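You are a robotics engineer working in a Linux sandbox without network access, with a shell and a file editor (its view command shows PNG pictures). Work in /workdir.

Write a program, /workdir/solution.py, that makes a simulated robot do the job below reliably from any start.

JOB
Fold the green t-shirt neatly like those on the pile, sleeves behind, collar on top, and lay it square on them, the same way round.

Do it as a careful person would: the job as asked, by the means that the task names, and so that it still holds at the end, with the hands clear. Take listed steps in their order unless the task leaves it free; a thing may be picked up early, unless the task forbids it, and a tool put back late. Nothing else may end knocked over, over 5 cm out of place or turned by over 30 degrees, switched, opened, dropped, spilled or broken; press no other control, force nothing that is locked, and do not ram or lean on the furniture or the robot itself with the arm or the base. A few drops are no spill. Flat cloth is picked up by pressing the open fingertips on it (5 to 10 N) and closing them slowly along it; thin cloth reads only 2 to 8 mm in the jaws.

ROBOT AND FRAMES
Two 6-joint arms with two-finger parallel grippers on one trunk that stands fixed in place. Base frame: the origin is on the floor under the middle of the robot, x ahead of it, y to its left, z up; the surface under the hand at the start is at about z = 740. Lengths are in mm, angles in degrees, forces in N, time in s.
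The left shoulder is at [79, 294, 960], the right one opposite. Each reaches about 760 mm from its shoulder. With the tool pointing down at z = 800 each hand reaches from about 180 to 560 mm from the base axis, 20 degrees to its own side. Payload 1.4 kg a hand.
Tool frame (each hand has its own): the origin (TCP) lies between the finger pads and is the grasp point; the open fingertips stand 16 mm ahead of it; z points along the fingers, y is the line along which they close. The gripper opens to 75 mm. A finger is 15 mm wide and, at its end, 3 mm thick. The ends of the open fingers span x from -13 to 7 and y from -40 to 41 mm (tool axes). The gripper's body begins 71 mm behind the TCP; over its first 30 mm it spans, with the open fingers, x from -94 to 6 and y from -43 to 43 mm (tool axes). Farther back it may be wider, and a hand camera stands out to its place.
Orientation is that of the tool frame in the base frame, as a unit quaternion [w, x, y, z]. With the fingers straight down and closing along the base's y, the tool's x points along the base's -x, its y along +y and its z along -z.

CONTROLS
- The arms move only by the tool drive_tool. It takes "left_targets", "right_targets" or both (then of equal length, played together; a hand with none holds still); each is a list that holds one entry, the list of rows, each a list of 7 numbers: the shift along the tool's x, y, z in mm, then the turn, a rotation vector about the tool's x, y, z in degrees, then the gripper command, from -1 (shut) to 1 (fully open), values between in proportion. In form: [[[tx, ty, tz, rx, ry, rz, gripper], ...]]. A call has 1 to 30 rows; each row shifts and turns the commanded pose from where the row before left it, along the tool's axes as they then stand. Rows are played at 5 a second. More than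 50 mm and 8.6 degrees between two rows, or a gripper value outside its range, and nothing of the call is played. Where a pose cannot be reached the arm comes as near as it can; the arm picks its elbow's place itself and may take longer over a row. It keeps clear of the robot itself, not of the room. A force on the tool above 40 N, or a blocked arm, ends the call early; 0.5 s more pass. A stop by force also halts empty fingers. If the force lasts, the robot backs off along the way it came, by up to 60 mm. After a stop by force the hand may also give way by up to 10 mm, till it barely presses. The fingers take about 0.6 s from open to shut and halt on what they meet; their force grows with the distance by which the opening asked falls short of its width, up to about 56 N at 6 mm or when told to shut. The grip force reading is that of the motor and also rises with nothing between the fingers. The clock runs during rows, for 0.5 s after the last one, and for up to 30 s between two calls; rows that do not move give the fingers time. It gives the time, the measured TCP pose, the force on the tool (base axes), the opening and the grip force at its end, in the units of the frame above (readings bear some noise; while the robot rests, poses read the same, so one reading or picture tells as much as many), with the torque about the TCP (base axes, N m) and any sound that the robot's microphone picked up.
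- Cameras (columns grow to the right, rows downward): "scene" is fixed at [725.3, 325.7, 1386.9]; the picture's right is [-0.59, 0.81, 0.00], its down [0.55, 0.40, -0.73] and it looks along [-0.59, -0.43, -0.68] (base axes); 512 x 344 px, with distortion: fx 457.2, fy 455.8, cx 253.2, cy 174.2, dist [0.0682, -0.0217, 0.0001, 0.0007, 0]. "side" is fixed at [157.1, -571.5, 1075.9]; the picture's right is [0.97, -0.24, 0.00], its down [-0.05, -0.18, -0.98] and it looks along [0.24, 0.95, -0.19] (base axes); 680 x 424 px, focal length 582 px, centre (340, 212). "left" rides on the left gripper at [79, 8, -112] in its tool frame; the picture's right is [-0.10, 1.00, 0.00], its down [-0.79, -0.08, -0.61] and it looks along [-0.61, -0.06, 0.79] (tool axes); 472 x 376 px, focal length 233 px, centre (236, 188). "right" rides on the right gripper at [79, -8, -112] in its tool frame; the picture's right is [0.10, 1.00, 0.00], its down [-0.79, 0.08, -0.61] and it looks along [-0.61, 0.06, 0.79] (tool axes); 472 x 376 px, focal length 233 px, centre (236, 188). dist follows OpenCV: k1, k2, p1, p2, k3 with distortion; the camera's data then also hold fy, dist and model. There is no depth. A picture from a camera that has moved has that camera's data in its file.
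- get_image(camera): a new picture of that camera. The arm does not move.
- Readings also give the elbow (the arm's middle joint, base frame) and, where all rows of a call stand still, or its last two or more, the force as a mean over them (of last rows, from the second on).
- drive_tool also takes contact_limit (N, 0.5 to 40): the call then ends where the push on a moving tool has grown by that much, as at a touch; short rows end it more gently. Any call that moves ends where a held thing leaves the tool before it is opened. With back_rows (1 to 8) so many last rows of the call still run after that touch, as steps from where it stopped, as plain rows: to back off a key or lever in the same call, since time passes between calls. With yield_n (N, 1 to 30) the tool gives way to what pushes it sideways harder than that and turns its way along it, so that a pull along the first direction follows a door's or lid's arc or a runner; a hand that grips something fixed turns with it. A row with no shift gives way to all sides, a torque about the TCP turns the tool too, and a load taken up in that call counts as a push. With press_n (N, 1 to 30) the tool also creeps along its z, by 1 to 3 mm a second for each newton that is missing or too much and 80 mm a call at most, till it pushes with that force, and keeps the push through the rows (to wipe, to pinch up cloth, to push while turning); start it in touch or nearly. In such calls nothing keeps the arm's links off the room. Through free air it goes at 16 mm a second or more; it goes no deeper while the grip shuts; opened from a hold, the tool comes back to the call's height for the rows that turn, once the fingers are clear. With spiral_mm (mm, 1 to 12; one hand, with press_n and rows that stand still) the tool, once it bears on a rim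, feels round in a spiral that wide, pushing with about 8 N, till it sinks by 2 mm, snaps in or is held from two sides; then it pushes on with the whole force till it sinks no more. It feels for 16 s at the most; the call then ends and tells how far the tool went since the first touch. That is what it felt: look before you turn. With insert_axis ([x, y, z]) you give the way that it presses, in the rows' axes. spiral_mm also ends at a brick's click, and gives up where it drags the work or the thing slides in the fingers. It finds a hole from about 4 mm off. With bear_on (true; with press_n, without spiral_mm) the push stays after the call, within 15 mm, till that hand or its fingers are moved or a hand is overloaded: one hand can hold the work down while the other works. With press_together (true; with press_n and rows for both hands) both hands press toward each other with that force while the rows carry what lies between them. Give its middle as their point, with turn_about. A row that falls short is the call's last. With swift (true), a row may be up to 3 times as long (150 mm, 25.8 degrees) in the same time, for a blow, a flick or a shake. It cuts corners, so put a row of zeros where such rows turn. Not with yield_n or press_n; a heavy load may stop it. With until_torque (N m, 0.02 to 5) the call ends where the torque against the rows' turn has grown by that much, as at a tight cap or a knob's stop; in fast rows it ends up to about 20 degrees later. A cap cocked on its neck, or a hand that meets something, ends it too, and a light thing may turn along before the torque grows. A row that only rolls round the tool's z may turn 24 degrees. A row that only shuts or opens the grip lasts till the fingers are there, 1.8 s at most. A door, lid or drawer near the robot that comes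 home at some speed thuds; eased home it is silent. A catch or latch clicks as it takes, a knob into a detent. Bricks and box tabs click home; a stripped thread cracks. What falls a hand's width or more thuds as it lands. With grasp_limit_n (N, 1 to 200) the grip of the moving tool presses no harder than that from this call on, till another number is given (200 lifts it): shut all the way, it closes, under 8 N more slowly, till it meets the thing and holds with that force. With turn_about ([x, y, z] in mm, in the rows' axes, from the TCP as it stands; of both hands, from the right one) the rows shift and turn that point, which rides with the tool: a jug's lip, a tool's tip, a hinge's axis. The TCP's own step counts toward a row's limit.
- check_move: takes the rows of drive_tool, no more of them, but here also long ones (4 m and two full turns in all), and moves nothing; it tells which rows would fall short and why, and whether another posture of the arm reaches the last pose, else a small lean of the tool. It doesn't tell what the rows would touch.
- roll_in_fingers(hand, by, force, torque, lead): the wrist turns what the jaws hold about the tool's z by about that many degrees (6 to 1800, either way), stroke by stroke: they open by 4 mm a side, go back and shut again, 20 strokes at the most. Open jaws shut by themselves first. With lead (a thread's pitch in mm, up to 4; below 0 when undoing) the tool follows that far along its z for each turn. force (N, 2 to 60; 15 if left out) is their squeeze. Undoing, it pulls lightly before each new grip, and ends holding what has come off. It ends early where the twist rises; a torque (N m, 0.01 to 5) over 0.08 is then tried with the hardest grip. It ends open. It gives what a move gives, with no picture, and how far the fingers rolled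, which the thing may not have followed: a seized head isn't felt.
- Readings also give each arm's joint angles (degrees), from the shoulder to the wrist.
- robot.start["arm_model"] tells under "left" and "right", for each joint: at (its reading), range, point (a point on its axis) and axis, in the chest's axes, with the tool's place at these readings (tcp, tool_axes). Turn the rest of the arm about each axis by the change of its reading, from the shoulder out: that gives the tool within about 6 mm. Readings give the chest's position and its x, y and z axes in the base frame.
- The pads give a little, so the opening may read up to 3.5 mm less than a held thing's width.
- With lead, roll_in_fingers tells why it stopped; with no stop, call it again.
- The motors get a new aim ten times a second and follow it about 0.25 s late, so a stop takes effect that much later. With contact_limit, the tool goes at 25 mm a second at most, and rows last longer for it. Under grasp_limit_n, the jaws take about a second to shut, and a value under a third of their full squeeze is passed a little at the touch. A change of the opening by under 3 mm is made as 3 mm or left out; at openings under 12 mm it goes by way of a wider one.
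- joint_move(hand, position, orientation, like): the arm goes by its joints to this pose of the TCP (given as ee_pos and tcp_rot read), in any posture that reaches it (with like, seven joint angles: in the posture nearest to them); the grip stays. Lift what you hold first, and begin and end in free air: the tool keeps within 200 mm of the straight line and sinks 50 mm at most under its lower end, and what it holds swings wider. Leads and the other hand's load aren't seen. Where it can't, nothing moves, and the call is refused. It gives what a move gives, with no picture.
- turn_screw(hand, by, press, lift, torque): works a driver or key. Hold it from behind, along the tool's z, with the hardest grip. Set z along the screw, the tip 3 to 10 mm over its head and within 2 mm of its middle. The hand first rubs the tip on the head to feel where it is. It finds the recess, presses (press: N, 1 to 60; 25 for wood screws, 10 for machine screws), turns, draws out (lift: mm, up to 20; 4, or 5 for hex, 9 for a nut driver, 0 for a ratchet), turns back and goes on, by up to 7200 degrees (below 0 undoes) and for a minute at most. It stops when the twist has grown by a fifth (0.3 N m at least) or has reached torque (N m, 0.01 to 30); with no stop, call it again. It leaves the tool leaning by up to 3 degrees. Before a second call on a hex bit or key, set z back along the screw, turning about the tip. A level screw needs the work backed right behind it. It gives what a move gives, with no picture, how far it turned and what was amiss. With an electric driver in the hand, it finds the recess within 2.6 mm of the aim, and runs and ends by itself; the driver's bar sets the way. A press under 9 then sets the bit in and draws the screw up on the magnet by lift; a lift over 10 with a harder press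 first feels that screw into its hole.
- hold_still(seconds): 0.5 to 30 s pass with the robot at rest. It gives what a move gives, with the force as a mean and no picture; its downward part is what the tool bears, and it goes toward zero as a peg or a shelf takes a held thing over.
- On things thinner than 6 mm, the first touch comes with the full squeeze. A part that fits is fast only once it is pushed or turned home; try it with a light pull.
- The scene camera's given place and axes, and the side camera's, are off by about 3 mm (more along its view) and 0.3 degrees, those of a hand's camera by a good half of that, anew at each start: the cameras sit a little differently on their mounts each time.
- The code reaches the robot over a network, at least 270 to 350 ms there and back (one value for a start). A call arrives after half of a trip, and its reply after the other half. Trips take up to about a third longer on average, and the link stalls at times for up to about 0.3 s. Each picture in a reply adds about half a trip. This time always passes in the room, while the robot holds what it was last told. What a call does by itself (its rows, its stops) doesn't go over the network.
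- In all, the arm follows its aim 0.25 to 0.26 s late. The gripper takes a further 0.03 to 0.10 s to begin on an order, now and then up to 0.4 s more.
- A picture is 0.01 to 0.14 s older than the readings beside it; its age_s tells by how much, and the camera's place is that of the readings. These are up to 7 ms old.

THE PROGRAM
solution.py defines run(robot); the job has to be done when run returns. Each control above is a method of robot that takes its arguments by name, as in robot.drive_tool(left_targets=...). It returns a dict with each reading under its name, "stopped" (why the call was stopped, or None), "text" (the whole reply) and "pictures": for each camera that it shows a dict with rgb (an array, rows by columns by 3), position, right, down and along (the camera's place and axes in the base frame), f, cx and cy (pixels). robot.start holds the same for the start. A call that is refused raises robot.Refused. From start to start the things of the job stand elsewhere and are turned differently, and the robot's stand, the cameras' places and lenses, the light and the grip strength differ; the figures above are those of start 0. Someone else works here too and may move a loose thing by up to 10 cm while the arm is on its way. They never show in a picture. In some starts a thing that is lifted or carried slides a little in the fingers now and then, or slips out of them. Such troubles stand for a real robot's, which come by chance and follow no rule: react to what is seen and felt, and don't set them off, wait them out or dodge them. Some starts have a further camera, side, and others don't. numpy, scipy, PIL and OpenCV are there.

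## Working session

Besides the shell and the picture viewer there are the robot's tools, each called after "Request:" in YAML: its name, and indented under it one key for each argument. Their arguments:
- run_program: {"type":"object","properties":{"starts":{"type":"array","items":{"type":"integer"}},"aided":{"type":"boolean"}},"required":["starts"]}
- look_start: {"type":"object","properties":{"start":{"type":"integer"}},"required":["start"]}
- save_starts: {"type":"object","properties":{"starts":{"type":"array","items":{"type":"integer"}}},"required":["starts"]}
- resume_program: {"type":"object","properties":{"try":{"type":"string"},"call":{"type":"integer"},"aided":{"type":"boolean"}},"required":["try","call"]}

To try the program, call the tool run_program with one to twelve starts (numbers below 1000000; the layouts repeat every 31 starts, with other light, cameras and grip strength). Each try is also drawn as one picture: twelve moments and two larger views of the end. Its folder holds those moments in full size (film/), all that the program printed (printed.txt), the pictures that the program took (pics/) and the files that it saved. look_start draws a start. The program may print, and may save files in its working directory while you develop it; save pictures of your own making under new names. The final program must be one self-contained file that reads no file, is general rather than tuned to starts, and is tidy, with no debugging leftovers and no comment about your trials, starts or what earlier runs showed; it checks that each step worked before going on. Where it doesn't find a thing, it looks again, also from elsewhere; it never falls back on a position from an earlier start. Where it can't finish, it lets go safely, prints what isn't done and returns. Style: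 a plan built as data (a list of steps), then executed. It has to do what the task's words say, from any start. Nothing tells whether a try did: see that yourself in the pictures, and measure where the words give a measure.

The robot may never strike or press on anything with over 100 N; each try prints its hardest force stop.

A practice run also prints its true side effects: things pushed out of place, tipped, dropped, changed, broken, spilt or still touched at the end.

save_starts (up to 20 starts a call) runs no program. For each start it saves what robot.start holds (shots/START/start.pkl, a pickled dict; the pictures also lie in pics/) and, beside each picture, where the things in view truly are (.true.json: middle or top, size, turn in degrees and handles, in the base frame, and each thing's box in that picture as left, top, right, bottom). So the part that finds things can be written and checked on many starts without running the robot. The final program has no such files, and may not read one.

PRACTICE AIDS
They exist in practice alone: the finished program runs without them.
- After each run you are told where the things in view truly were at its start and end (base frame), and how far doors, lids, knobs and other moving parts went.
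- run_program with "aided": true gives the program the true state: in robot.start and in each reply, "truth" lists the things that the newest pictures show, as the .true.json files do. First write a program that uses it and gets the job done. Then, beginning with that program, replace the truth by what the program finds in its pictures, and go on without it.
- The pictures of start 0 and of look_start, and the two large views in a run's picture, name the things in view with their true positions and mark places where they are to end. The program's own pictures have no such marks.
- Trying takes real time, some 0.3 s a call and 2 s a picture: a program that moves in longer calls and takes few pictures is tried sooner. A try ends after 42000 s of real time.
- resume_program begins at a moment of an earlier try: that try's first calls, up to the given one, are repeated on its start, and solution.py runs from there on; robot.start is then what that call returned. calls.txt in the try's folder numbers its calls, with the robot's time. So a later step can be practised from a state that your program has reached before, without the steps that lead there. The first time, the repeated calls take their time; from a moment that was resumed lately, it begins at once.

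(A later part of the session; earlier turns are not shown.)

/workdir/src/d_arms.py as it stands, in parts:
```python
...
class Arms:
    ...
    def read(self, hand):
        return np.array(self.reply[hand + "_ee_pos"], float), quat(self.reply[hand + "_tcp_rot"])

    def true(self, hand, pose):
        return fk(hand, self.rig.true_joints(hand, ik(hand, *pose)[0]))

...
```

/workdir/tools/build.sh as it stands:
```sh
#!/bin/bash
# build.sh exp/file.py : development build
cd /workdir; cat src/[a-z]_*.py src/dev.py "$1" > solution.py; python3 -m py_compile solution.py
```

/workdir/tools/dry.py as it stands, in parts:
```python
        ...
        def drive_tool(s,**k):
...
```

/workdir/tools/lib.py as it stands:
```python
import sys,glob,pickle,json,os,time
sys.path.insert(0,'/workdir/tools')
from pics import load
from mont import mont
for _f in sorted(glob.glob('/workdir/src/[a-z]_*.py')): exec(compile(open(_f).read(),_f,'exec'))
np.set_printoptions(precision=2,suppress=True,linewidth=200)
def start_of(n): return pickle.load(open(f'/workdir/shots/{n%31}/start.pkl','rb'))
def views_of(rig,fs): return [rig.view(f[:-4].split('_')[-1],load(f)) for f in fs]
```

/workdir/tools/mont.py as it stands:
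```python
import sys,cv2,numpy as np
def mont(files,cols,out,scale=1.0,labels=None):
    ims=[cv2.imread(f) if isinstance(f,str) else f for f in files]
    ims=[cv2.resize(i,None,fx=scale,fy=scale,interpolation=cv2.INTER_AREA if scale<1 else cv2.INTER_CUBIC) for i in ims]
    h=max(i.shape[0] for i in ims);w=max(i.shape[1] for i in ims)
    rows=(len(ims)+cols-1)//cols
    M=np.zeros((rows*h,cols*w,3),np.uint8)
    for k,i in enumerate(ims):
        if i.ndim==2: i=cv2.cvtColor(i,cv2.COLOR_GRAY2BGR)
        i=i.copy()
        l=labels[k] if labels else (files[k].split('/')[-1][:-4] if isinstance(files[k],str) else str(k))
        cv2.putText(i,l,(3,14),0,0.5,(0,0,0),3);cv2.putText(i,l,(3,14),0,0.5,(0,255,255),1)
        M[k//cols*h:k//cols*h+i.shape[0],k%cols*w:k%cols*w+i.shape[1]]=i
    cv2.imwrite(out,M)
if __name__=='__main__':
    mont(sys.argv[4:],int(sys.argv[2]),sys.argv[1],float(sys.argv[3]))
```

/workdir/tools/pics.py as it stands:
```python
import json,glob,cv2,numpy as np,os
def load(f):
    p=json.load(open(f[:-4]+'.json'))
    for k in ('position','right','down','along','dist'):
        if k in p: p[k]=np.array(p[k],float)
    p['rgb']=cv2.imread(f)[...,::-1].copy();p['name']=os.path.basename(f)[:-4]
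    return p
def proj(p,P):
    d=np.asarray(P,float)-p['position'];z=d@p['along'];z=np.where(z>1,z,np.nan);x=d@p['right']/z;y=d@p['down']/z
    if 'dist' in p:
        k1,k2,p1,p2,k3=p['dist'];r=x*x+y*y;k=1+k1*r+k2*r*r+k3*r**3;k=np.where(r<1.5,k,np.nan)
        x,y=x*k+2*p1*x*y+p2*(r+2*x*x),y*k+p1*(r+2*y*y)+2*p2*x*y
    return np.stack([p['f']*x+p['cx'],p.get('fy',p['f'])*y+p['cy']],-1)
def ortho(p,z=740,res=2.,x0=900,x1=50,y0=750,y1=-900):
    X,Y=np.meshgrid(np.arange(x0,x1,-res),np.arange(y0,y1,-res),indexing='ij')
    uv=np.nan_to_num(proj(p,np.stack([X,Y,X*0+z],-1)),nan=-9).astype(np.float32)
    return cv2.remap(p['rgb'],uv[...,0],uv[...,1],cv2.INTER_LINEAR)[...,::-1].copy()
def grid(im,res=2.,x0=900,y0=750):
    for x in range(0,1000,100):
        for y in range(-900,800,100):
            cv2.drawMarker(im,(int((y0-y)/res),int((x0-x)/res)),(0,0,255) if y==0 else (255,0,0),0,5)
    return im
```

```bash
cd /workdir; for s in 0 31 62 93 124 155 186 217; do ls runs/009_start$s/top*.png 2>/dev/null; done; tail -n +11 runs/009_start155/log.txt | cut -c1-220; tail -n +11 runs/009_start0/log.txt | cut -c1-220 | head -40
```

```text
runs/009_start0/top00.png
runs/009_start62/top00.png
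runs/009_start62/top01.png
runs/009_start124/top00.png
runs/009_start155/top00.png
runs/009_start186/top00.png
runs/009_start217/top00.png
fit 0.8980807412309728 [ 195.4  890.9 -706.2  590.3   -0.4    0.4   -1.     0.5   -1.2   -1.2    6.     1.9    0.7   -1.9   -0.3   -0.1   -0.    -0.1   -0.5    0.2    0.5    1.5    0.1   -0.8   -0.1   -0.5    0.1   -0.1
    0.    -0.7    0.     0.5    0.     0.1    0. ]
TRUTH [[334, 193, 741], [448, 83, 745], [302, 122, 744], [417, 260, 741]] [537, 116, 741] 0.24 818.0
pinch left [412, 257] asked 0 yaw 0.0 lean 0
 29.9s real   2 rows 5  | l [413, 255, 874] lean 0 err [2, -2, 8] F [-3, -1, 1] gap 60.0
 31.6s real  29 rows 4  | l [417, 255, 761] lean 1 err [5, -2, 15] F [0, 1, 7] gap 60.0
 39.9s real 423 rows 7 ['stopped in row 5 (left hand): the held thing left the tool; the commanded pose is now the measured one'] | l [417, 246, 763] lean 3 err [5, -11, 18] F [-2, -1, 2] gap 12.9
 41.1s real  58 rows 2  | l [417, 248, 761] lean 2 err [6, -9, 15] F [0, -2, 9] gap 6.1
 43.5s real 101 rows 5  | l [467, 316, 899] lean 0 err [-3, -4, -2] F [-13, -2, -3] gap 6.1
TRUTH [[337, 221, 741], [454, 112, 745], [307, 149, 744], [464, 325, 887]] [538, 130, 742] 0.23 917.0
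pinch right [349, 221] asked 0 yaw 5.0 lean 45
 46.2s real  95 rows 6  | r [334, 217, 866] lean 28 err [-3, -3, 4] F [-7, -10, -3] gap 60.0
 48.5s real  89 rows 7  | r [339, 225, 763] lean 45 err [1, 5, 22] F [-2, -8, 5] gap 60.0
 57.6s real 443 rows 7  | r [342, 226, 761] lean 47 err [5, 6, 22] F [-2, -9, 4] gap 4.9
 61.7s real 159 rows 13  | l [403, 289, 994] lean 2 err [3, -1, -6] F [5, 0, 1] gap 6.1 | r [397, -48, 993] lean 9 err [-3, 2, -7] F [-4, -3, -6] gap 4.9
 62.8s real  26 rows 1  | l [403, 300, 994] lean 2 err [3, -5, -6] F [5, -1, 2] gap 6.1 | r [398, -63, 999] lean 9 err [-2, 3, -1] F [9, 6, 5] gap 4.9
 63.9s real  27 rows 1  | l [402, 315, 995] lean 2 err [2, -5, -5] F [2, -1, -1] gap 6.1 | r [398, -77, 997] lean 9 err [-2, 3, -3] F [7, 4, 3] gap 4.9
 64.9s real  29 rows 1  | l [400, 329, 995] lean 2 err [1, -6, -5] F [1, -2, 0] gap 6.1 | r [398, -91, 1000] lean 8 err [-2, 4, 0] F [-4, -1, -4] gap 4.9
 66.0s real  35 rows 1  | l [400, 340, 995] lean 3 err [0, -10, -5] F [8, -2, 3] gap 6.1 | r [401, -101, 997] lean 8 err [1, 9, -3] F [8, 6, 4] gap 4.9
 67.0s real  26 rows 1  | l [399, 348, 995] lean 4 err [-1, -17, -6] F [-6, -5, -5] gap 6.1 | r [401, -107, 999] lean 10 err [1, 18, 0] F [7, 8, 3] gap 4.9
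 68.1s real  28 rows 1  | l [397, 356, 997] lean 5 err [-2, -25, -4] F [-2, -7, -3] gap 6.1 | r [402, -114, 1001] lean 11 err [2, 27, 1] F [9, 10, 3] gap 4.9
 69.2s real  30 rows 1  | l [396, 361, 999] lean 6 err [-4, -34, -2] F [-8, -10, -5] gap 6.1 | r [401, -120, 1003] lean 11 err [1, 36, 4] F [-10, 4, -4] gap 4.9
 70.2s real  32 rows 1  | l [396, 367, 999] lean 7 err [-4, -44, -2] F [-9, -13, -5] gap 6.1 | r [405, -126, 1004] lean 12 err [5, 45, 5] F [8, 14, 3] gap 5.3
D 492.48041107611454
TRUTH [[389, -114, 992], [423, 186, 746], [275, 168, 745], [395, 371, 988]] [479, 256, 742] 0.21 1018.0
 74.5s real  94 rows 8  | l [281, 346, 1293] lean 60 err [2, -15, -8] F [-1, 0, -7] gap 6.1 | r [278, -117, 1298] lean 59 err [-2, 4, -2] F [-1, 2, -9] gap 4.9
TRUTH [[269, -102, 1282], [310, -138, 910], [271, 238, 741], [286, 354, 1288]] [356, 379, 1008] 0.1 1324.0
 78.7s real 119 rows 8  | l [398, 349, 857] lean 2 err [-2, -12, -3] F [1, -3, -1] gap 6.1 | r [404, -104, 862] lean 4 err [4, 18, 3] F [7, 5, 0] gap 4.9
 80.6s real  95 rows 5  | l [231, 352, 773] lean 1 err [1, -9, -2] F [2, -3, 0] gap 6.1 | r [245, -97, 781] lean 6 err [15, 24, 7] F [3, 3, 3] gap 4.9
 83.5s real  61 rows 4  | l [227, 359, 840] lean 0 err [-3, -3, -5] F [0, 0, -3] gap 30.0 | r [226, -123, 841] lean 0 err [-4, -2, -4] F [-1, -1, -3] gap 30.0
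 85.6s real  62 rows 6  | l [405, 265, 1095] lean 17 err [-1, 1, -1] F [-4, 1, -6] gap 74.9 | r [395, -256, 1088] lean 14 err [-1, 0, -6] F [-4, 0, -5] gap 74.9
 87.9s real   1 rows 2  | l [397, 199, 1121] lean 26 err [0, 1, -2] F [-5, -1, -6] gap 74.9 | r [388, -203, 1114] lean 24 err [-2, -1, -3] F [-5, 2, -5] gap 74.9
 90.2s real   1 rows 2  | l [383, 95, 1116] lean 24 err [-3, 1, -3] F [0, 0, -1] gap 74.9 | r [378, -108, 1113] lean 22 err [-5, -4, 1] F [-5, -2, -4] gap 74.9
TRUTH [[173, -85, 680], [563, -169, 748], [349, 306, 741], [225, 377, 749]] [540, 291, 775] 0.56 795.0
TRUTH [[173, -85, 680], [563, -169, 748], [349, 306, 741], [225, 377, 749]] [540, 291, 775] 0.56 795.0
pinch left [188, -76] asked 30 yaw -149.27672801380265 lean 0
pinch right [556, -152] asked 113 yaw 113.47352016705054 lean 0
 95.3s real   2 rows 13 ['left hand out of reach, approached as far as the arm can: row 9 (row 9: the arm would meet the other arm; shor', 'right hand out of reach, approached as far as the arm can: row 9 (row 9: the arm
 96.3s real   1 rows 12 ['left hand out of reach, approached as far as the arm can: row 1 (row 1: the arm would meet the other arm; shor', 'right hand out of reach, approached as far as the arm can: row 1 (row 1: the arm
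 98.9s real   1 rows 16 ['left hand out of reach, approached as far as the arm can: row 1 (row 1: the arm would meet the other arm; shor', 'right hand out of reach, approached as far as the arm can: row 1 (row 1: the arm
100.0s real   1 rows 11 ['left hand out of reach, approached as far as the arm can: row 1 (row 1: the arm would meet the other arm; shor', 'right hand out of reach, approached as far as the arm can: row 1 (row 1: the arm
101.0s real   1 rows 11 ['left hand out of reach, approached as far as the arm can: row 1 (row 1: the arm would meet the other arm; shor', 'right hand out of reach, approached as far as the arm can: row 1 (row 1: the arm
103.1s real   1 rows 29 ['left hand out of reach, approached as far as the arm can: row 1 (row 1: the arm would meet the other arm; shor', 'right hand out of reach, approached as far as the arm can: row 1 (row 1: the arm
106.0s real   2 rows 10 ['stops so far: 3'] | l [401, 277, 1000] lean 2 err [1, -3, 0] F [-8, 1, -5] gap 0.0 | r [401, -41, 998] lean 12 err [1, -1, -2] F [8, 4, 4] gap 0.0
D 317.4906646673443
TRUTH [[173, -85, 680], [563, -169, 748], [349, 306, 741], [225, 377, 749]] [540, 291, 775] 0.56 795.0
111.0s real   2 rows 12 ['stops so far: 3'] | l [589, 268, 1296] lean 81 err [-1, -6, -4] F [0, 0, 1] gap 0.0 | r [584, -32, 1304] lean 90 err [-6, 2, 3] F [-2, 0, 0] gap 0.0
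TRUTH [[173, -85, 680], [563, -169, 748], [349, 306, 741], [225, 377, 749]] [540, 291, 775] 0.56 795.0
117.3s real  13 rows 19 ['stops so far: 3'] | l [233, 275, 773] lean 0 err [3, 1, -2] F [4, 1, -1] gap 0.0 | r [231, -37, 773] lean 0 err [1, -3, -3] F [3, 2, -1] gap 0.0
120.6s real  44 rows 4 ['stops so far: 3'] | l [228, 275, 840] lean 0 err [-2, 1, -5] F [0, 2, -5] gap 30.0 | r [229, -39, 841] lean 0 err [-1, -5, -4] F [1, 0, -2] gap 30.0
Traceback (most recent call last):
  File "solution.py", line 481, in run
    try: f(robot)
         ~^^^^^^^
  File "solution.py", line 621, in run
    D=stretch(1000,320,620)-10;d.snap();d.truth();lay(D,('fling','away','toward')[v%3])
                                                  ~~~^^^^^^^^^^^^^^^^^^^^^^^^^^^^^^^^^^
  File "solution.py", line 596, in lay
    d.snap();d.release(HANDS);d.top()
                              ~~~~~^^
  File "solution.py", line 525, in top
    s.a.posture({'left': l, 'right': r}); V += [s.a.look(h) for h in HANDS]
    ~~~~~~~~~~~^^^^^^^^^^^^^^^^^^^^^^^^^
  File "solution.py", line 465, in posture
    return self.play(rows, swift=True)
           ~~~~~~~~~^^^^^^^^^^^^^^^^^^
  File "solution.py", line 495, in _traced
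    if time.time() - _T0 > WALL[0]: raise Watchdog()
                                    ^^^^^^^^^^^^^^^^
<run_path>.Watchdog

wall 2420
fit 0.8983277591973244 [ 195.4  891.5 -704.5  590.5   -0.4    0.3   -1.     0.5   -1.1   -1.2    6.1    0.    -0.1   -1.5   -0.1   -0.2   -0.    -0.    -0.5    0.3    0.4    1.5   -0.    -0.     0.    -0.5    0.1   -0.
   -0.     0.    -0.5    0.8   -0.3    0.1   -0.1]
TRUTH [[334, 193, 741], [448, 83, 745], [302, 122, 744], [417, 260, 741]] [537, 116, 741] 0.24 818.0
pinch left [412, 257] asked 0 yaw 0.0 lean 0
pinch right [316, 119] asked 0 yaw 0.0 lean 0
 28.9s real   2 rows 5  | l [414, 254, 873] lean 0 err [2, -3, 7] F [4, -1, 1] gap 60.0 | r [316, 119, 868] lean 4 err [0, 0, 2] F [-8, -9, -3] gap 60.0
 30.6s real  32 rows 4  | l [416, 254, 760] lean 0 err [4, -3, 14] F [-3, 0, 8] gap 60.0 | r [318, 123, 760] lean 1 err [2, 4, 14] F [0, 1, 3] gap 60.0
 45.0s real 813 rows 7  | l [415, 248, 760] lean 2 err [4, -9, 16] F [-1, -1, 9] gap 7.0 | r [318, 123, 758] lean 1 err [2, 4, 14] F [5, 6, 5] gap 4.9
 48.9s real 185 rows 10  | l [399, 315, 991] lean 1 err [-1, -5, -9] F [-2, -2, -4] gap 6.8 | r [399, -75, 989] lean 8 err [-1, 5, -11] F [-3, 0, -4] gap 4.8
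 50.0s real  73 rows 1  | l [403, 341, 996] lean 5 err [3, -20, -5] F [3, -6, 0] gap 6.8 | r [400, -98, 996] lean 9 err [0, 23, -4] F [6, 9, 3] gap 4.9
 51.0s real  56 rows 1  | l [402, 348, 996] lean 6 err [2, -27, -5] F [-2, -7, -2] gap 6.8 | r [400, -105, 997] lean 10 err [0, 30, -2] F [1, 9, 0] gap 4.9
 52.0s real  68 rows 1  | l [400, 355, 999] lean 7 err [0, -35, -2] F [-6, -11, -4] gap 7.0 | r [399, -112, 1000] lean 10 err [-1, 38, 1] F [-3, 8, -3] gap 5.1
D 467.67431517568855
TRUTH [[380, -52, 933], [422, 10, 924], [386, -105, 990], [403, 360, 989]] [396, 160, 782] 0.15 1027.0
 56.3s real 123 rows 9  | l [263, 337, 1313] lean 68 err [4, -12, -7] F [0, 2, 0] gap 6.8 | r [261, -100, 1311] lean 63 err [0, 9, -9] F [1, 1, -5] gap 4.4
TRUTH [[249, -62, 1242], [292, 22, 1241], [254, -86, 1294], [268, 342, 1315]] [277, 163, 1106] 0.14 1346.0
 62.4s real 165 rows 19  | l [686, 339, 777] lean 36 err [-4, -10, 2] F [-18, -2, 1] gap 6.8 | r [681, -89, 778] lean 44 err [-9, 20, 4] F [1, 3, 0] gap 4.4
 65.5s real  85 rows 4  | l [686, 344, 825] lean 35 err [-4, -5, -20] F [-5, -2, -3] gap 29.8 | r [686, -107, 827] lean 43 err [-3, 1, -18] F [-10, -2, -2] gap 30.2
 67.6s real  29 rows 6  | l [410, 267, 1097] lean 18 err [4, 2, 2] F [4, 0, 5] gap 74.7 | r [398, -252, 1095] lean 16 err [2, 3, 2] F [4, 1, 4] gap 75.0
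 69.7s real   1 rows 2  | l [400, 201, 1122] lean 26 err [3, 3, -1] F [5, 1, 4] gap 74.7 | r [391, -202, 1116] lean 24 err [1, -1, -1] F [3, 0, 2] gap 75.0
 72.1s real   1 rows 2  | l [383, 97, 1119] lean 25 err [-4, 2, 0] F [-6, 3, -7] gap 74.7 | r [381, -103, 1111] lean 22 err [-2, 1, 0] F [-5, -2, -5] gap 75.0
TRUTH [[638, -54, 766], [642, 47, 745], [713, -89, 769], [696, 354, 768]] [529, 166, 742] 0.25 806.0
TRUTH [[638, -54, 766], [642, 47, 745], [713, -89, 769], [696, 354, 768]] [529, 166, 742] 0.25 806.0
pinch left [627, 56] asked 149 yaw -30.780234483487163 lean 35
pinch right [631, -37] asked 111 yaw 66.58195656838802 lean 45
 77.0s real   2 rows 9  | l [617, 76, 864] lean 33 err [-2, 16, 1] F [-16, 9, -2] gap 59.5 | r [628, -63, 867] lean 34 err [1, -15, 6] F [-14, -10, -1] gap 59.9
 79.1s real  45 rows 6  | l [628, 57, 769] lean 37 err [10, -4, 25] F [-4, 2, 6] gap 59.7 | r [637, -42, 771] lean 47 err [10, 6, 30] F [-6, -1, 6] gap 60.0
 92.8s real 669 rows 7  | l [630, 55, 765] lean 38 err [12, -6, 24] F [-3, 0, 4] gap 6.1 | r [642, -40, 768] lean 48 err [15, 7, 29] F [-8, -2, 5] gap 5.3
Traceback (most recent call last):
  File "solution.py", line 481, in run
    try: f(robot)
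         ~^^^^^^^
  File "solution.py", line 620, in run
    d.carry({h:[(*a.aim(h)[0][:2],860),(400,yc+SIGN[h]*140,1000,0)] for h in HANDS})
    ~~~~~~~^^^^^^^^^^^^^^^^^^^^^^^^^^^^^^^^^^^^^^^^^^^^^^^^^^^^^^^^^^^^^^^^^^^^^^^^^
  File "solution.py", line 570, in carry
    return s.a.move(ways, step, **kw)
           ~~~~~~~~^^^^^^^^^^^^^^^^^^
  File "solution.py", line 458, in move
    return self.play(self.route(ways, step, 20. if options.get("swift") else 8.2), **options)
```

```bash
cd /workdir
python3 - <<'E'
import cv2,numpy as np
ims=[]
for s,k in ((0,0),(62,0),(62,1),(124,0),(155,0),(186,0)):
    im=cv2.imread(f'/workdir/runs/009_start{s}/top{k:02d}.png')[80:440,80:540];cv2.putText(im,f'{s}/{k}',(5,20),0,.7,(0,0,0),2);ims.append(im)
cv2.imwrite('/workdir/v/a.png',np.vstack([np.hstack(ims[:3]),np.hstack(ims[3:])]))
E
for s in 31 62 93 124 186 217; do echo == $s; grep -E "TRUTH|^D |pinch|rows 7 " runs/009_start$s/log.txt | cut -c1-150; done
```

```text
== 31
 13.7s real   2 rows 7  | l [493, 361, 885] lean 14 err [-2, -1, 2] F [-10, -3, -1] gap 74.9 | r [495, -361, 884] lean 14 err [-1, 0, 2] F [-9, 2, -2]
TRUTH [[334, 193, 741], [448, 83, 745], [302, 122, 744], [417, 260, 741]] [537, 116, 741] 0.24 818.0
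pinch left [412, 257] asked 0 yaw 0.0 lean 0
pinch right [316, 119] asked 0 yaw 0.0 lean 0
 51.2s real 1023 rows 7  | l [417, 248, 760] lean 2 err [5, -9, 16] F [0, -1, 9] gap 6.3 | r [316, 122, 758] lean 0 err [0, 3, 14] F [5, 7, 5] gap 4.0
D 655.2027980659748
TRUTH [[386, 52, 977], [514, -69, 748], [390, -203, 990], [398, 451, 989]] [414, 139, 865] 0.18 1016.0
TRUTH [[577, 52, 1275], [708, -19, 946], [590, -176, 1273], [595, 436, 1294]] [603, 144, 1161] 0.15 1325.0
== 62
 14.3s real   2 rows 7  | l [494, 362, 882] lean 14 err [-2, 0, 0] F [-10, -2, -1] gap 75.1 | r [495, -361, 884] lean 14 err [-1, 0, 2] F [-9, 3, -1] 
TRUTH [[334, 193, 741], [448, 83, 745], [302, 122, 744], [417, 260, 741]] [537, 116, 741] 0.24 818.0
pinch left [412, 257] asked 0 yaw 0.0 lean 0
pinch right [316, 119] asked 0 yaw 0.0 lean 0
 48.8s real 804 rows 7  | l [417, 249, 760] lean 2 err [5, -8, 16] F [-2, -1, 8] gap 6.5 | r [317, 122, 759] lean 0 err [1, 3, 15] F [-4, -5, 5] gap 5
D 452.4766869207241
TRUTH [[391, -45, 925], [423, 12, 914], [388, -99, 983], [405, 352, 987]] [402, 161, 770] 0.14 1029.0
TRUTH [[278, -50, 1224], [310, 23, 1217], [277, -82, 1273], [287, 336, 1292]] [297, 161, 1079] 0.14 1327.0
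TRUTH [[258, -48, 741], [368, 9, 770], [227, -95, 748], [231, 355, 750]] [434, 165, 742] 0.34 792.0
TRUTH [[258, -48, 741], [368, 9, 770], [227, -95, 748], [231, 355, 750]] [434, 165, 742] 0.34 792.0
pinch left [370, 27] asked 85 yaw -94.93095530197297 lean 0
pinch right [270, -35] asked 46 yaw 46.273030020056694 lean 0
D 319.40485040333334
TRUTH [[258, -48, 741], [368, 9, 770], [227, -95, 748], [231, 355, 750]] [434, 165, 742] 0.34 792.0
TRUTH [[258, -48, 741], [368, 9, 770], [227, -95, 748], [231, 355, 750]] [434, 165, 742] 0.34 792.0
TRUTH [[258, -50, 741], [366, 8, 769], [226, -97, 747], [231, 355, 750]] [434, 165, 742] 0.35 792.0
== 93
 13.2s real   2 rows 7  | l [495, 361, 884] lean 14 err [0, -1, 2] F [-11, -3, -2] gap 75.0 | r [494, -362, 884] lean 14 err [-2, 0, 2] F [-6, 2, -1] 
TRUTH [[334, 194, 741], [448, 84, 745], [302, 122, 744], [417, 260, 741]] [537, 116, 741] 0.24 818.0
pinch left [412, 257] asked 0 yaw 0.0 lean 0
 49.4s real 886 rows 7  | l [416, 250, 760] lean 2 err [4, -7, 15] F [1, -1, 8] gap 8.8
TRUTH [[335, 220, 741], [453, 111, 745], [306, 147, 744], [467, 323, 891]] [537, 128, 742] 0.23 919.0
pinch right [347, 220] asked 0 yaw 5.0 lean 45
 56.8s real 100 rows 7  | r [339, 223, 760] lean 45 err [4, 4, 19] F [0, 1, 2] gap 60.1
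 65.4s real 354 rows 7  | r [344, 223, 758] lean 47 err [8, 4, 19] F [-2, -6, 3] gap 5.2
D 482.062596223257
TRUTH [[383, -97, 992], [426, 180, 746], [277, 168, 744], [398, 368, 990]] [487, 245, 742] 0.21 1015.0
TRUTH [[252, -83, 1295], [268, -143, 924], [280, 251, 741], [267, 354, 1312]] [287, 421, 1023] 0.1 1341.0
== 124
 12.6s real   2 rows 7  | l [495, 361, 884] lean 14 err [-1, -1, 2] F [-9, -2, -2] gap 75.0 | r [494, -360, 883] lean 14 err [-1, 1, 0] F [-10, 2, -1]
TRUTH [[334, 193, 741], [448, 83, 745], [302, 122, 744], [417, 260, 741]] [537, 116, 741] 0.24 818.0
pinch left [412, 257] asked 0 yaw 0.0 lean 0
 38.2s real 411 rows 7  | l [416, 248, 760] lean 2 err [4, -9, 16] F [1, -1, 8] gap 6.7
TRUTH [[337, 223, 741], [455, 114, 745], [307, 151, 744], [469, 323, 891]] [538, 132, 742] 0.23 917.0
pinch right [349, 223] asked 0 yaw 5.0 lean 45
 45.5s real  91 rows 7  | r [343, 228, 761] lean 46 err [6, 6, 20] F [-1, -4, 4] gap 60.0
 54.5s real 401 rows 7  | r [346, 229, 761] lean 47 err [9, 7, 22] F [-3, -9, 4] gap 4.6
D 461.8174435189567
TRUTH [[393, -91, 990], [425, 179, 746], [277, 165, 744], [400, 357, 989]] [484, 248, 742] 0.21 1015.0
TRUTH [[587, -73, 1285], [595, 9, 908], [544, 286, 741], [589, 345, 1293]] [655, 366, 1018] 0.11 1327.0
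TRUTH [[180, -90, 687], [559, 1, 742], [523, 277, 741], [228, 362, 750]] [536, 289, 772] 0.57 796.0
TRUTH [[180, -90, 687], [559, 1, 742], [523, 277, 741], [228, 362, 750]] [536, 289, 772] 0.57 796.0
pinch left [547, 15] asked 131 yaw -48.772283609379826 lean 25
pinch right [194, -79] asked 37 yaw 37.889523881597654 lean 0
D 318.0210128538413
TRUTH [[177, -89, 685], [560, 1, 742], [523, 277, 741], [228, 362, 750]] [536, 289, 772] 0.57 795.0
TRUTH [[177, -89, 685], [560, 1, 742], [523, 277, 741], [228, 362, 750]] [536, 289, 772] 0.57 795.0
== 186
 13.2s real   2 rows 7  | l [493, 361, 884] lean 14 err [-2, 0, 2] F [-7, -2, -2] gap 75.0 | r [494, -360, 883] lean 14 err [-2, 1, 1] F [-2, 0, -1] g
TRUTH [[334, 193, 741], [448, 83, 745], [302, 122, 744], [417, 260, 741]] [537, 116, 741] 0.24 818.0
pinch left [344, 195] asked 0 yaw 0.0 lean 0
 39.3s real 405 rows 7  | l [349, 182, 764] lean 3 err [5, -13, 20] F [0, -2, 13] gap 8.1
TRUTH [[381, 305, 848], [452, 156, 746], [332, 247, 744], [423, 268, 741]] [534, 126, 741] 0.21 877.0
pinch right [346, 244] asked 0 yaw 15.0 lean 45
 46.8s real 113 rows 7  | r [341, 250, 766] lean 47 err [6, 9, 25] F [-2, -6, 5] gap 60.1
 55.2s real 374 rows 7  | r [344, 248, 763] lean 47 err [9, 7, 24] F [-1, 0, 5] gap 6.8
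D 531.0768467847265
TRUTH [[380, 404, 970], [420, 268, 748], [264, 283, 743], [399, 431, 799]] [522, 240, 742] 0.18 987.0
TRUTH [[255, 404, 1290], [244, 481, 887], [306, 345, 741], [308, 457, 1156]] [310, 427, 955] 0.07 1328.0
TRUTH [[673, 422, 774], [317, 471, 774], [305, 344, 741], [598, 499, 770]] [415, 471, 760] 0.22 803.0
TRUTH [[673, 422, 774], [317, 471, 774], [305, 344, 741], [598, 499, 770]] [415, 471, 760] 0.22 803.0
pinch left [335, 469] asked -5 yaw -5.072742252980049 lean 0
    d.pinch({h:(p+18*unit(c-p),heading(c-p)) for h,p in zip(HANDS,P)})
  File "solution.py", line 553, in pinch
== 217
 12.7s real   3 rows 7  | l [494, 361, 883] lean 14 err [-2, 0, 1] F [-10, -1, -2] gap 75.0 | r [494, -361, 884] lean 15 err [-2, 0, 2] F [-7, 2, -1] 
TRUTH [[334, 193, 741], [448, 83, 745], [302, 122, 744], [417, 260, 741]] [537, 116, 741] 0.24 818.0
pinch left [344, 195] asked 0 yaw 0.0 lean 0
 34.3s real 241 rows 7  | l [347, 182, 764] lean 3 err [3, -13, 20] F [-2, 0, 14] gap 3.9
TRUTH [[383, 304, 849], [452, 152, 746], [330, 242, 744], [420, 263, 741]] [535, 127, 741] 0.21 873.0
pinch right [344, 239] asked 0 yaw 10.0 lean 45
 41.6s real 100 rows 7  | r [339, 243, 767] lean 46 err [6, 6, 26] F [0, -4, 6] gap 59.9
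 54.9s real 650 rows 7  | r [343, 245, 765] lean 47 err [10, 8, 26] F [-1, -3, 5] gap 5.0
D 207.59223096547214
TRUTH [[400, 213, 1026], [422, 61, 820], [383, 22, 1041], [436, 174, 750]] [387, 157, 742] 0.12 1053.0
TRUTH [[597, 207, 1260], [638, 20, 1041], [586, 41, 1252], [624, 68, 848]] [560, 89, 892] 0.08 1287.0
TRUTH [[192, 170, 758], [435, 10, 786], [220, 15, 741], [594, 48, 760]] [549, 89, 750] 0.22 807.0
TRUTH [[192, 170, 758], [435, 10, 786], [220, 15, 741], [594, 48, 760]] [549, 89, 750] 0.22 807.0
pinch left [209, 164] asked -18 yaw -18.596446051234096 lean 0
pinch right [434, 28] asked 92 yaw 92.7006293373953 lean 10
    d.pinch({h:(p+18*unit(c-p),heading(c-p)) for h,p in zip(HANDS,P)})
  File "solution.py", line 560, in pinch
```

View /workdir/v/a.png

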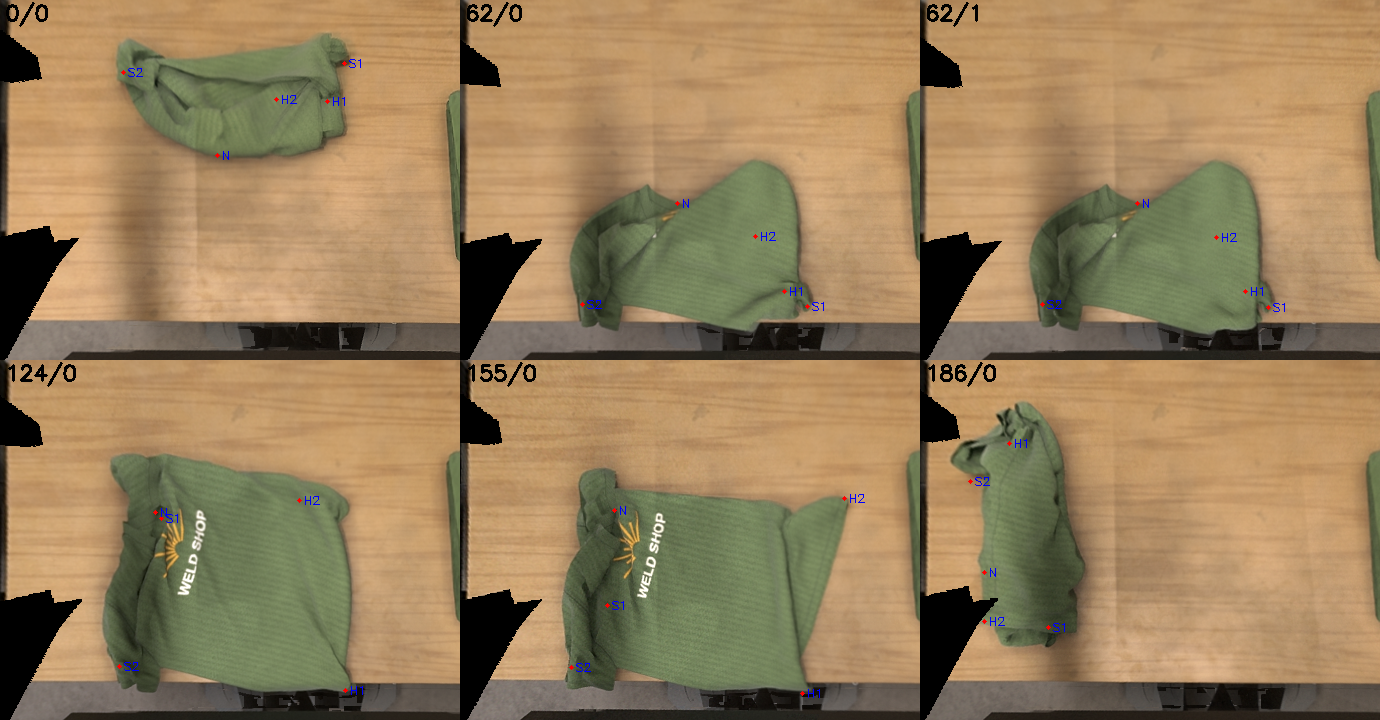

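View /workdir/runs/009_start93/film.png

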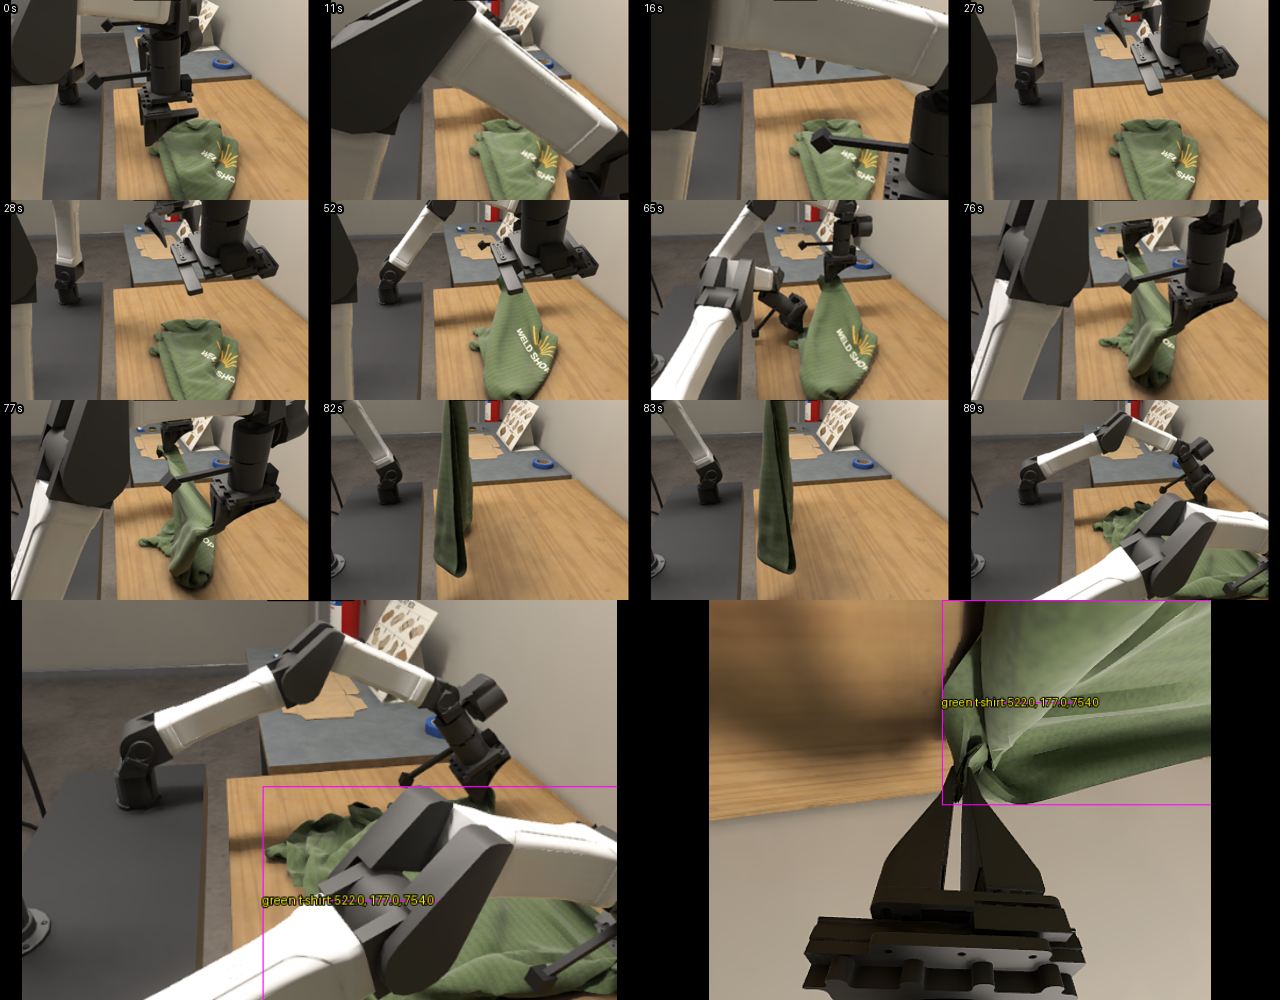

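```bash
cd /workdir; ls runs/009_start124/pics | grep -E "scene|side" | tr '\n' ' '; echo; ls runs/009_start93/pics | grep -E "scene|side"| tr '\n' ' ';echo; ls runs/009_start31/pics | grep -E "scene|side"| tr '\n' ' '; python3 - <<'E'
import json,glob,numpy as np
for n in range(31):
    T={}
    for f in glob.glob(f'/workdir/shots/{n}/**/*.true.json',recursive=True):
        tr=json.load(open(f))
        if isinstance(tr,dict): tr=[v for v in tr.values() if isinstance(v,list)][0]
        for t in tr:
            if t['name'].startswith('folded'): T[round((t.get('middle') or t.get('top'))[2])]=t
            if t['name']=='green t-shirt': g=t
    if not T: print(n,'none');continue
    t=T[max(T)];c=np.array((t.get('middle') or t.get('top'))[:2]);yaw=[v for k,v in t.items() if 'turn' in k or 'yaw' in k][0]
    a=np.radians(yaw+90);u=np.array([np.cos(a),np.sin(a)]);w=np.array([-u[1],u[0]])
    r=lambda i,j,s=-300:int(np.linalg.norm(c+i*186*u+j*143*w-[60,s]))
    print(n,c.astype(int),int(yaw+90),'R: nl',r(-1,1),'nr',r(-1,-1),'mr',r(0,-1),'fl',r(1,1),'fm',r(1,0),'fr',r(1,-1),'| L: nl',r(-1,1,300),'heap',np.int32(g['middle'][:2]),'H1',np.int32(g['own_corners'][0][:2]),'S2',np.int32(g['own_corners'][3][:2]))
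E
```

```text
000_scene.json 000_scene.png 000_side.json 000_side.png 035_scene.json 035_scene.png 036_scene.json 036_scene.png 044_scene.json 044_scene.png 059_scene.json 059_scene.png 060_side.json 060_side.png 061_scene.json 061_scene.png 063_scene.json 063_scene.png 064_side.json 064_side.png 065_scene.json 065_scene.png 067_scene.json 067_scene.png 068_side.json 068_side.png 082_scene.json 082_scene.png 096_scene.json 096_scene.png 097_side.json 097_side.png 098_scene.json 098_scene.png 100_scene.json 100_scene.png 101_side.json 101_side.png 102_scene.json 102_scene.png 104_scene.json 104_scene.png 105_side.json 105_side.png 
000_scene.json 000_scene.png 000_side.json 000_side.png 035_scene.json 035_scene.png 036_scene.json 036_scene.png 044_scene.json 044_scene.png 061_scene.json 061_scene.png 062_side.json 062_side.png 063_scene.json 063_scene.png 065_scene.json 065_scene.png 066_side.json 066_side.png 067_scene.json 067_scene.png 069_scene.json 069_scene.png 070_side.json 070_side.png 
000_scene.json 000_scene.png 000_side.json 000_side.png 036_scene.json 036_scene.png 037_scene.json 037_scene.png 058_scene.json 058_scene.png 059_side.json 059_side.png 060_scene.json 060_scene.png 062_scene.json 062_scene.png 063_side.json 063_side.png 064_scene.json 064_scene.png 067_scene.json 067_scene.png 068_side.json 068_side.png 0 noneTraceback (most recent call last):
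  File "<stdin>", line 8, in <module>
TypeError: 'NoneType' object is not subscriptable
```

```bash
cd /workdir; f=$(ls shots/1/*/*scene.true.json shots/1/*scene.true.json 2>/dev/null | head -1); echo $f; head -c 1500 $f; echo; python3 tools/mont.py v/a.png 3 0.85 runs/009_start124/pics/0{59,63,67}_scene.png runs/009_start93/pics/0{65,69}_scene.png runs/009_start31/pics/062_scene.png
```

```text
shots/1/pics/000_scene.true.json
{"time_s": 0.0, "things": [{"name": "green t-shirt", "centre": [406.0, 56.0, 761.0], "corners": [[436.0, -176.0, 750.0], [528.0, -8.0, 753.0], [443.0, 261.0, 741.0], [264.0, 147.0, 746.0]], "top_z": 818.0, "own_corners": [[277.0, 124.0, 741.0], [425.0, 71.0, 745.0], [277.0, 46.0, 744.0], [325.0, 218.0, 741.0]], "lies_open": 0.24, "neck": [493.0, 137.0, 741.0], "box": [83, 182, 261, 350]}, {"name": "folded green t-shirt", "centre": [423.0, -490.0, 769.0], "size": [286.0, 372.0, 20.0], "yaw": -87.0, "tilt": 0, "foot_top_z": [760.0, 779.0], "box": [214, 89, 333, 150]}]}
```

View /workdir/v/a.png

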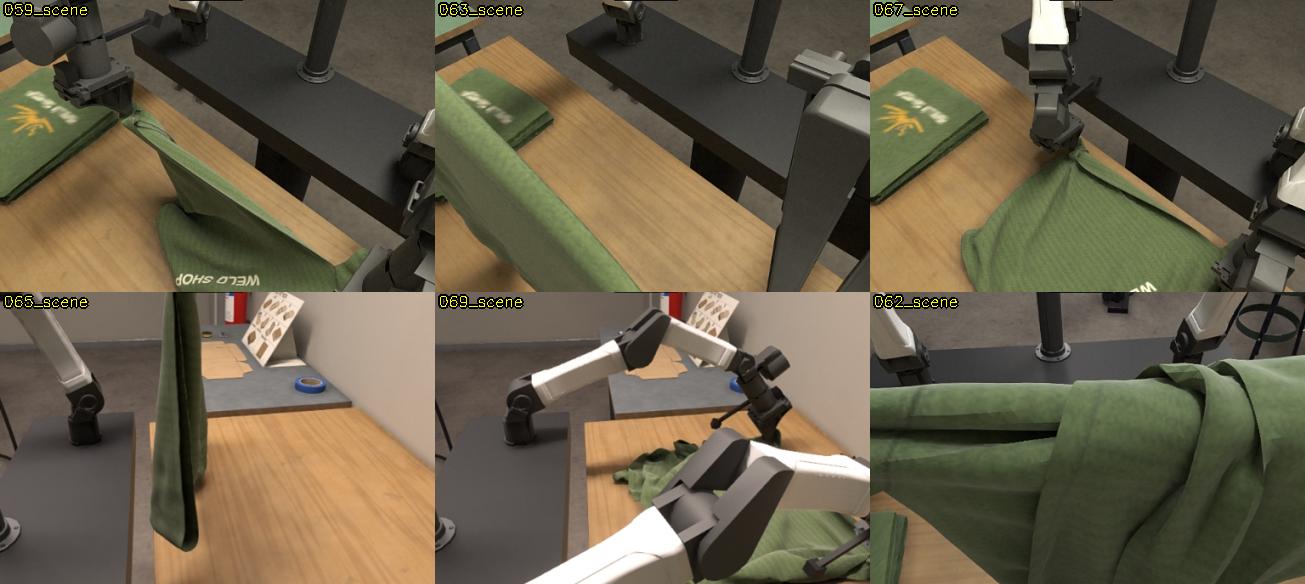

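```bash
cd /workdir; python3 - <<'E'
import json,glob,numpy as np
for n in range(31):
    T={}
    for f in glob.glob(f'/workdir/shots/{n}/pics/*.true.json'):
        for t in json.load(open(f))['things']:
            if t['name'].startswith('folded'): T[round(t['centre'][2])]=t
            if t['name']=='green t-shirt': g=t
    if not T: print(n,'none');continue
    t=T[max(T)];c=np.array(t['centre'][:2]);yaw=t['yaw']
    a=np.radians(yaw+90);u=np.array([np.cos(a),np.sin(a)]);w=np.array([-u[1],u[0]])
    r=lambda i,j,s=-300:int(np.linalg.norm(c+i*186*u+j*143*w-[60,s]))
    print(n,c.astype(int),int(yaw+90),'R: nl',r(-1,1),'nr',r(-1,-1),'mr',r(0,-1),'fl',r(1,1),'fm',r(1,0),'fr',r(1,-1),'| L: nl',r(-1,1,300),'heap',np.int32(g['centre'][:2]),'H1',np.int32(g['own_corners'][0][:2]),'S2',np.int32(g['own_corners'][3][:2]))
E
python3 - <<'E'
exec(open('/workdir/tools/lib.py').read())
# table edges by layout, from the start pictures
import pickle
for f in sorted(glob.glob('/workdir/runs/00[79]_*/rig.pkl'))[:3]: print(f,pickle.load(open(f,'rb'))['x'][:4])
E
```

```text
0 none
1 [ 423 -490] 3 R: nl 179 nr 389 mr 498 fl 542 fm 577 fr 643 | L: nl 678 heap [406  56] H1 [277 124] S2 [325 218]
2 [ 462 -370] -6 R: nl 249 nr 279 mr 441 fl 604 fm 593 fr 617 | L: nl 558 heap [455  87] H1 [319 140] S2 [356 239]
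3 [ 451 -436] 14 R: nl 180 nr 402 mr 506 fl 538 fm 578 fr 648 | L: nl 665 heap [458   9] H1 [336  90] S2 [394 179]
4 [ 439 -482] 10 R: nl 186 nr 418 mr 517 fl 537 fm 581 fr 654 | L: nl 694 heap [377  16] H1 [294 136] S2 [380 197]
5 [ 495 -450] -11 R: nl 280 nr 340 mr 500 fl 646 fm 644 fr 674 | L: nl 638 heap [442  91] H1 [342 197] S2 [418 271]
6 [ 454 -556] -5 R: nl 241 nr 429 mr 551 fl 605 fm 640 fr 702 | L: nl 731 heap [434  30] H1 [324 126] S2 [392 207]
7 [ 482 -489] 8 R: nl 229 nr 439 mr 551 fl 586 fm 627 fr 696 | L: nl 707 heap [358  -4] H1 [235  76] S2 [292 165]
8 none
9 [ 484 -427] 15 R: nl 210 nr 421 mr 531 fl 569 fm 608 fr 676 | L: nl 669 heap [399 -26] H1 [283  63] S2 [347 148]
10 [ 505 -499] -7 R: nl 279 nr 400 mr 546 fl 651 fm 667 fr 712 | L: nl 692 heap [438 -28] H1 [363  98] S2 [452 153]
11 [ 461 -612] 1 R: nl 273 nr 507 mr 608 fl 607 fm 663 fr 742 | L: nl 800 heap [506 -82] H1 [386   1] S2 [445  89]
12 [ 495 -426] -17 R: nl 305 nr 299 mr 472 fl 656 fm 638 fr 653 | L: nl 612 heap [407  17] H1 [277  84] S2 [324 179]
13 [ 508 -455] 14 R: nl 240 nr 453 mr 564 fl 594 fm 638 fr 708 | L: nl 701 heap [369  40] H1 [240 108] S2 [287 202]
14 [ 405 -431] -16 R: nl 213 nr 251 mr 406 fl 564 fm 554 fr 580 | L: nl 579 heap [376  50] H1 [303 177] S2 [394 231]
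15 [ 477 -406] 12 R: nl 205 nr 388 mr 509 fl 573 fm 602 fr 661 | L: nl 638 heap [364  48] H1 [223  83] S2 [247 186]
16 none
17 [ 544 -422] 11 R: nl 274 nr 443 mr 574 fl 641 fm 672 fr 730 | L: nl 675 heap [491  13] H1 [385 113] S2 [456 191]
18 none
19 [ 379 -349] 2 R: nl 155 nr 241 mr 376 fl 509 fm 506 fr 542 | L: nl 528 heap [390  89] H1 [299 203] S2 [380 270]
20 none
21 [ 473 -454] -4 R: nl 237 nr 357 mr 500 fl 609 fm 621 fr 665 | L: nl 643 heap [429 -30] H1 [302  41] S2 [351 134]
22 [ 431 -467] -10 R: nl 212 nr 320 mr 463 fl 581 fm 588 fr 629 | L: nl 630 heap [380 -19] H1 [298 101] S2 [384 162]
23 [ 549 -432] 10 R: nl 281 nr 449 mr 581 fl 648 fm 679 fr 737 | L: nl 683 heap [493  41] H1 [364 110] S2 [412 204]
24 [ 443 -401] -16 R: nl 258 nr 249 mr 418 fl 601 fm 582 fr 597 | L: nl 567 heap [347 154] H1 [214 213] S2 [255 311]
25 none
26 none
27 none
28 [ 426 -602] -2 R: nl 239 nr 472 mr 572 fl 580 fm 632 fr 709 | L: nl 775 heap [438 -93] H1 [300 -47] S2 [332  54]
29 none
30 none
/workdir/runs/009_start0/rig.pkl [ 195.4   891.48 -704.46  590.52]
/workdir/runs/009_start124/rig.pkl [ 194.01  889.93 -705.44  591.75]
/workdir/runs/009_start155/rig.pkl [ 195.4   890.91 -706.23  590.34]
```

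```bash
cd /workdir; cat > exp/e3.py <<'E'
@guarded
def run(robot):
    WALL[0]=400
    t=robot.start['clock']
    for name,row in (('none',[0]*6),('.4mm',[0,0,.4,0,0,0]),('.6mm',[0,0,.6,0,0,0]),('1.1mm',[0,0,1.1,0,0,0]),('2.1mm',[0,0,2.1,0,0,0]),('3.1mm',[0,0,3.1,0,0,0]),('.3deg',[0,0,0,0,0,.3]),('.6deg',[0,0,0,0,0,.6]),('1.1deg',[0,0,0,0,0,1.1])):
        r=robot.drive_tool(left_targets=[[[*(s*np.array(row,float)).tolist(),s] for s in (-1,1)*3]])
        print(name,round(r['clock']-t,1));t=r['clock']
    # one hand moves, the other only shuts
    r=robot.drive_tool(left_targets=[[[0]*6+[s] for s in (-1,1)*3]],right_targets=[[[0,0,5*s,0,0,0,1] for s in (-1,1)*3]]);print('other',round(r['clock']-t,1))
E
tools/build.sh exp/e3.py; timeout 100 python3 tools/dry.py 0 | tail -1
```

```text
0 sim 20 cpu 0.0 0 slack
```

Request:
run_program:
  starts: [0]
  aided: true

```text
start 0: the program ran to its end; ended at 31 s after 10 calls; force stops 0; side effects: none; picture: runs/010_start0/film.png
truly, at the start (base frame, mm): green t-shirt middle [424.0, 78.0, 761.0], its own corners (two of the hem, then the upper outer ends) [[334.0, 193.0, 741.0], [448.0, 83.0, 745.0], [302.0, 122.0, 744.0], [417.0, 260.0, 741.0]], the middle of its top edge [537.0, 116.0, 741.0], 24% lying open
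truly, at the end (base frame, mm): green t-shirt middle [424.0, 78.0, 761.0], its own corners (two of the hem, then the upper outer ends) [[334.0, 193.0, 741.0], [448.0, 83.0, 745.0], [302.0, 122.0, 744.0], [417.0, 260.0, 741.0]], the middle of its top edge [537.0, 116.0, 741.0], 24% lying open
none 4.7
.4mm 4.8
.6mm 4.8
1.1mm 2.6
2.1mm 2.0
3.1mm 2.0
.3deg 2.5
.6deg 2.5
1.1deg 2.6
other 2.0
```

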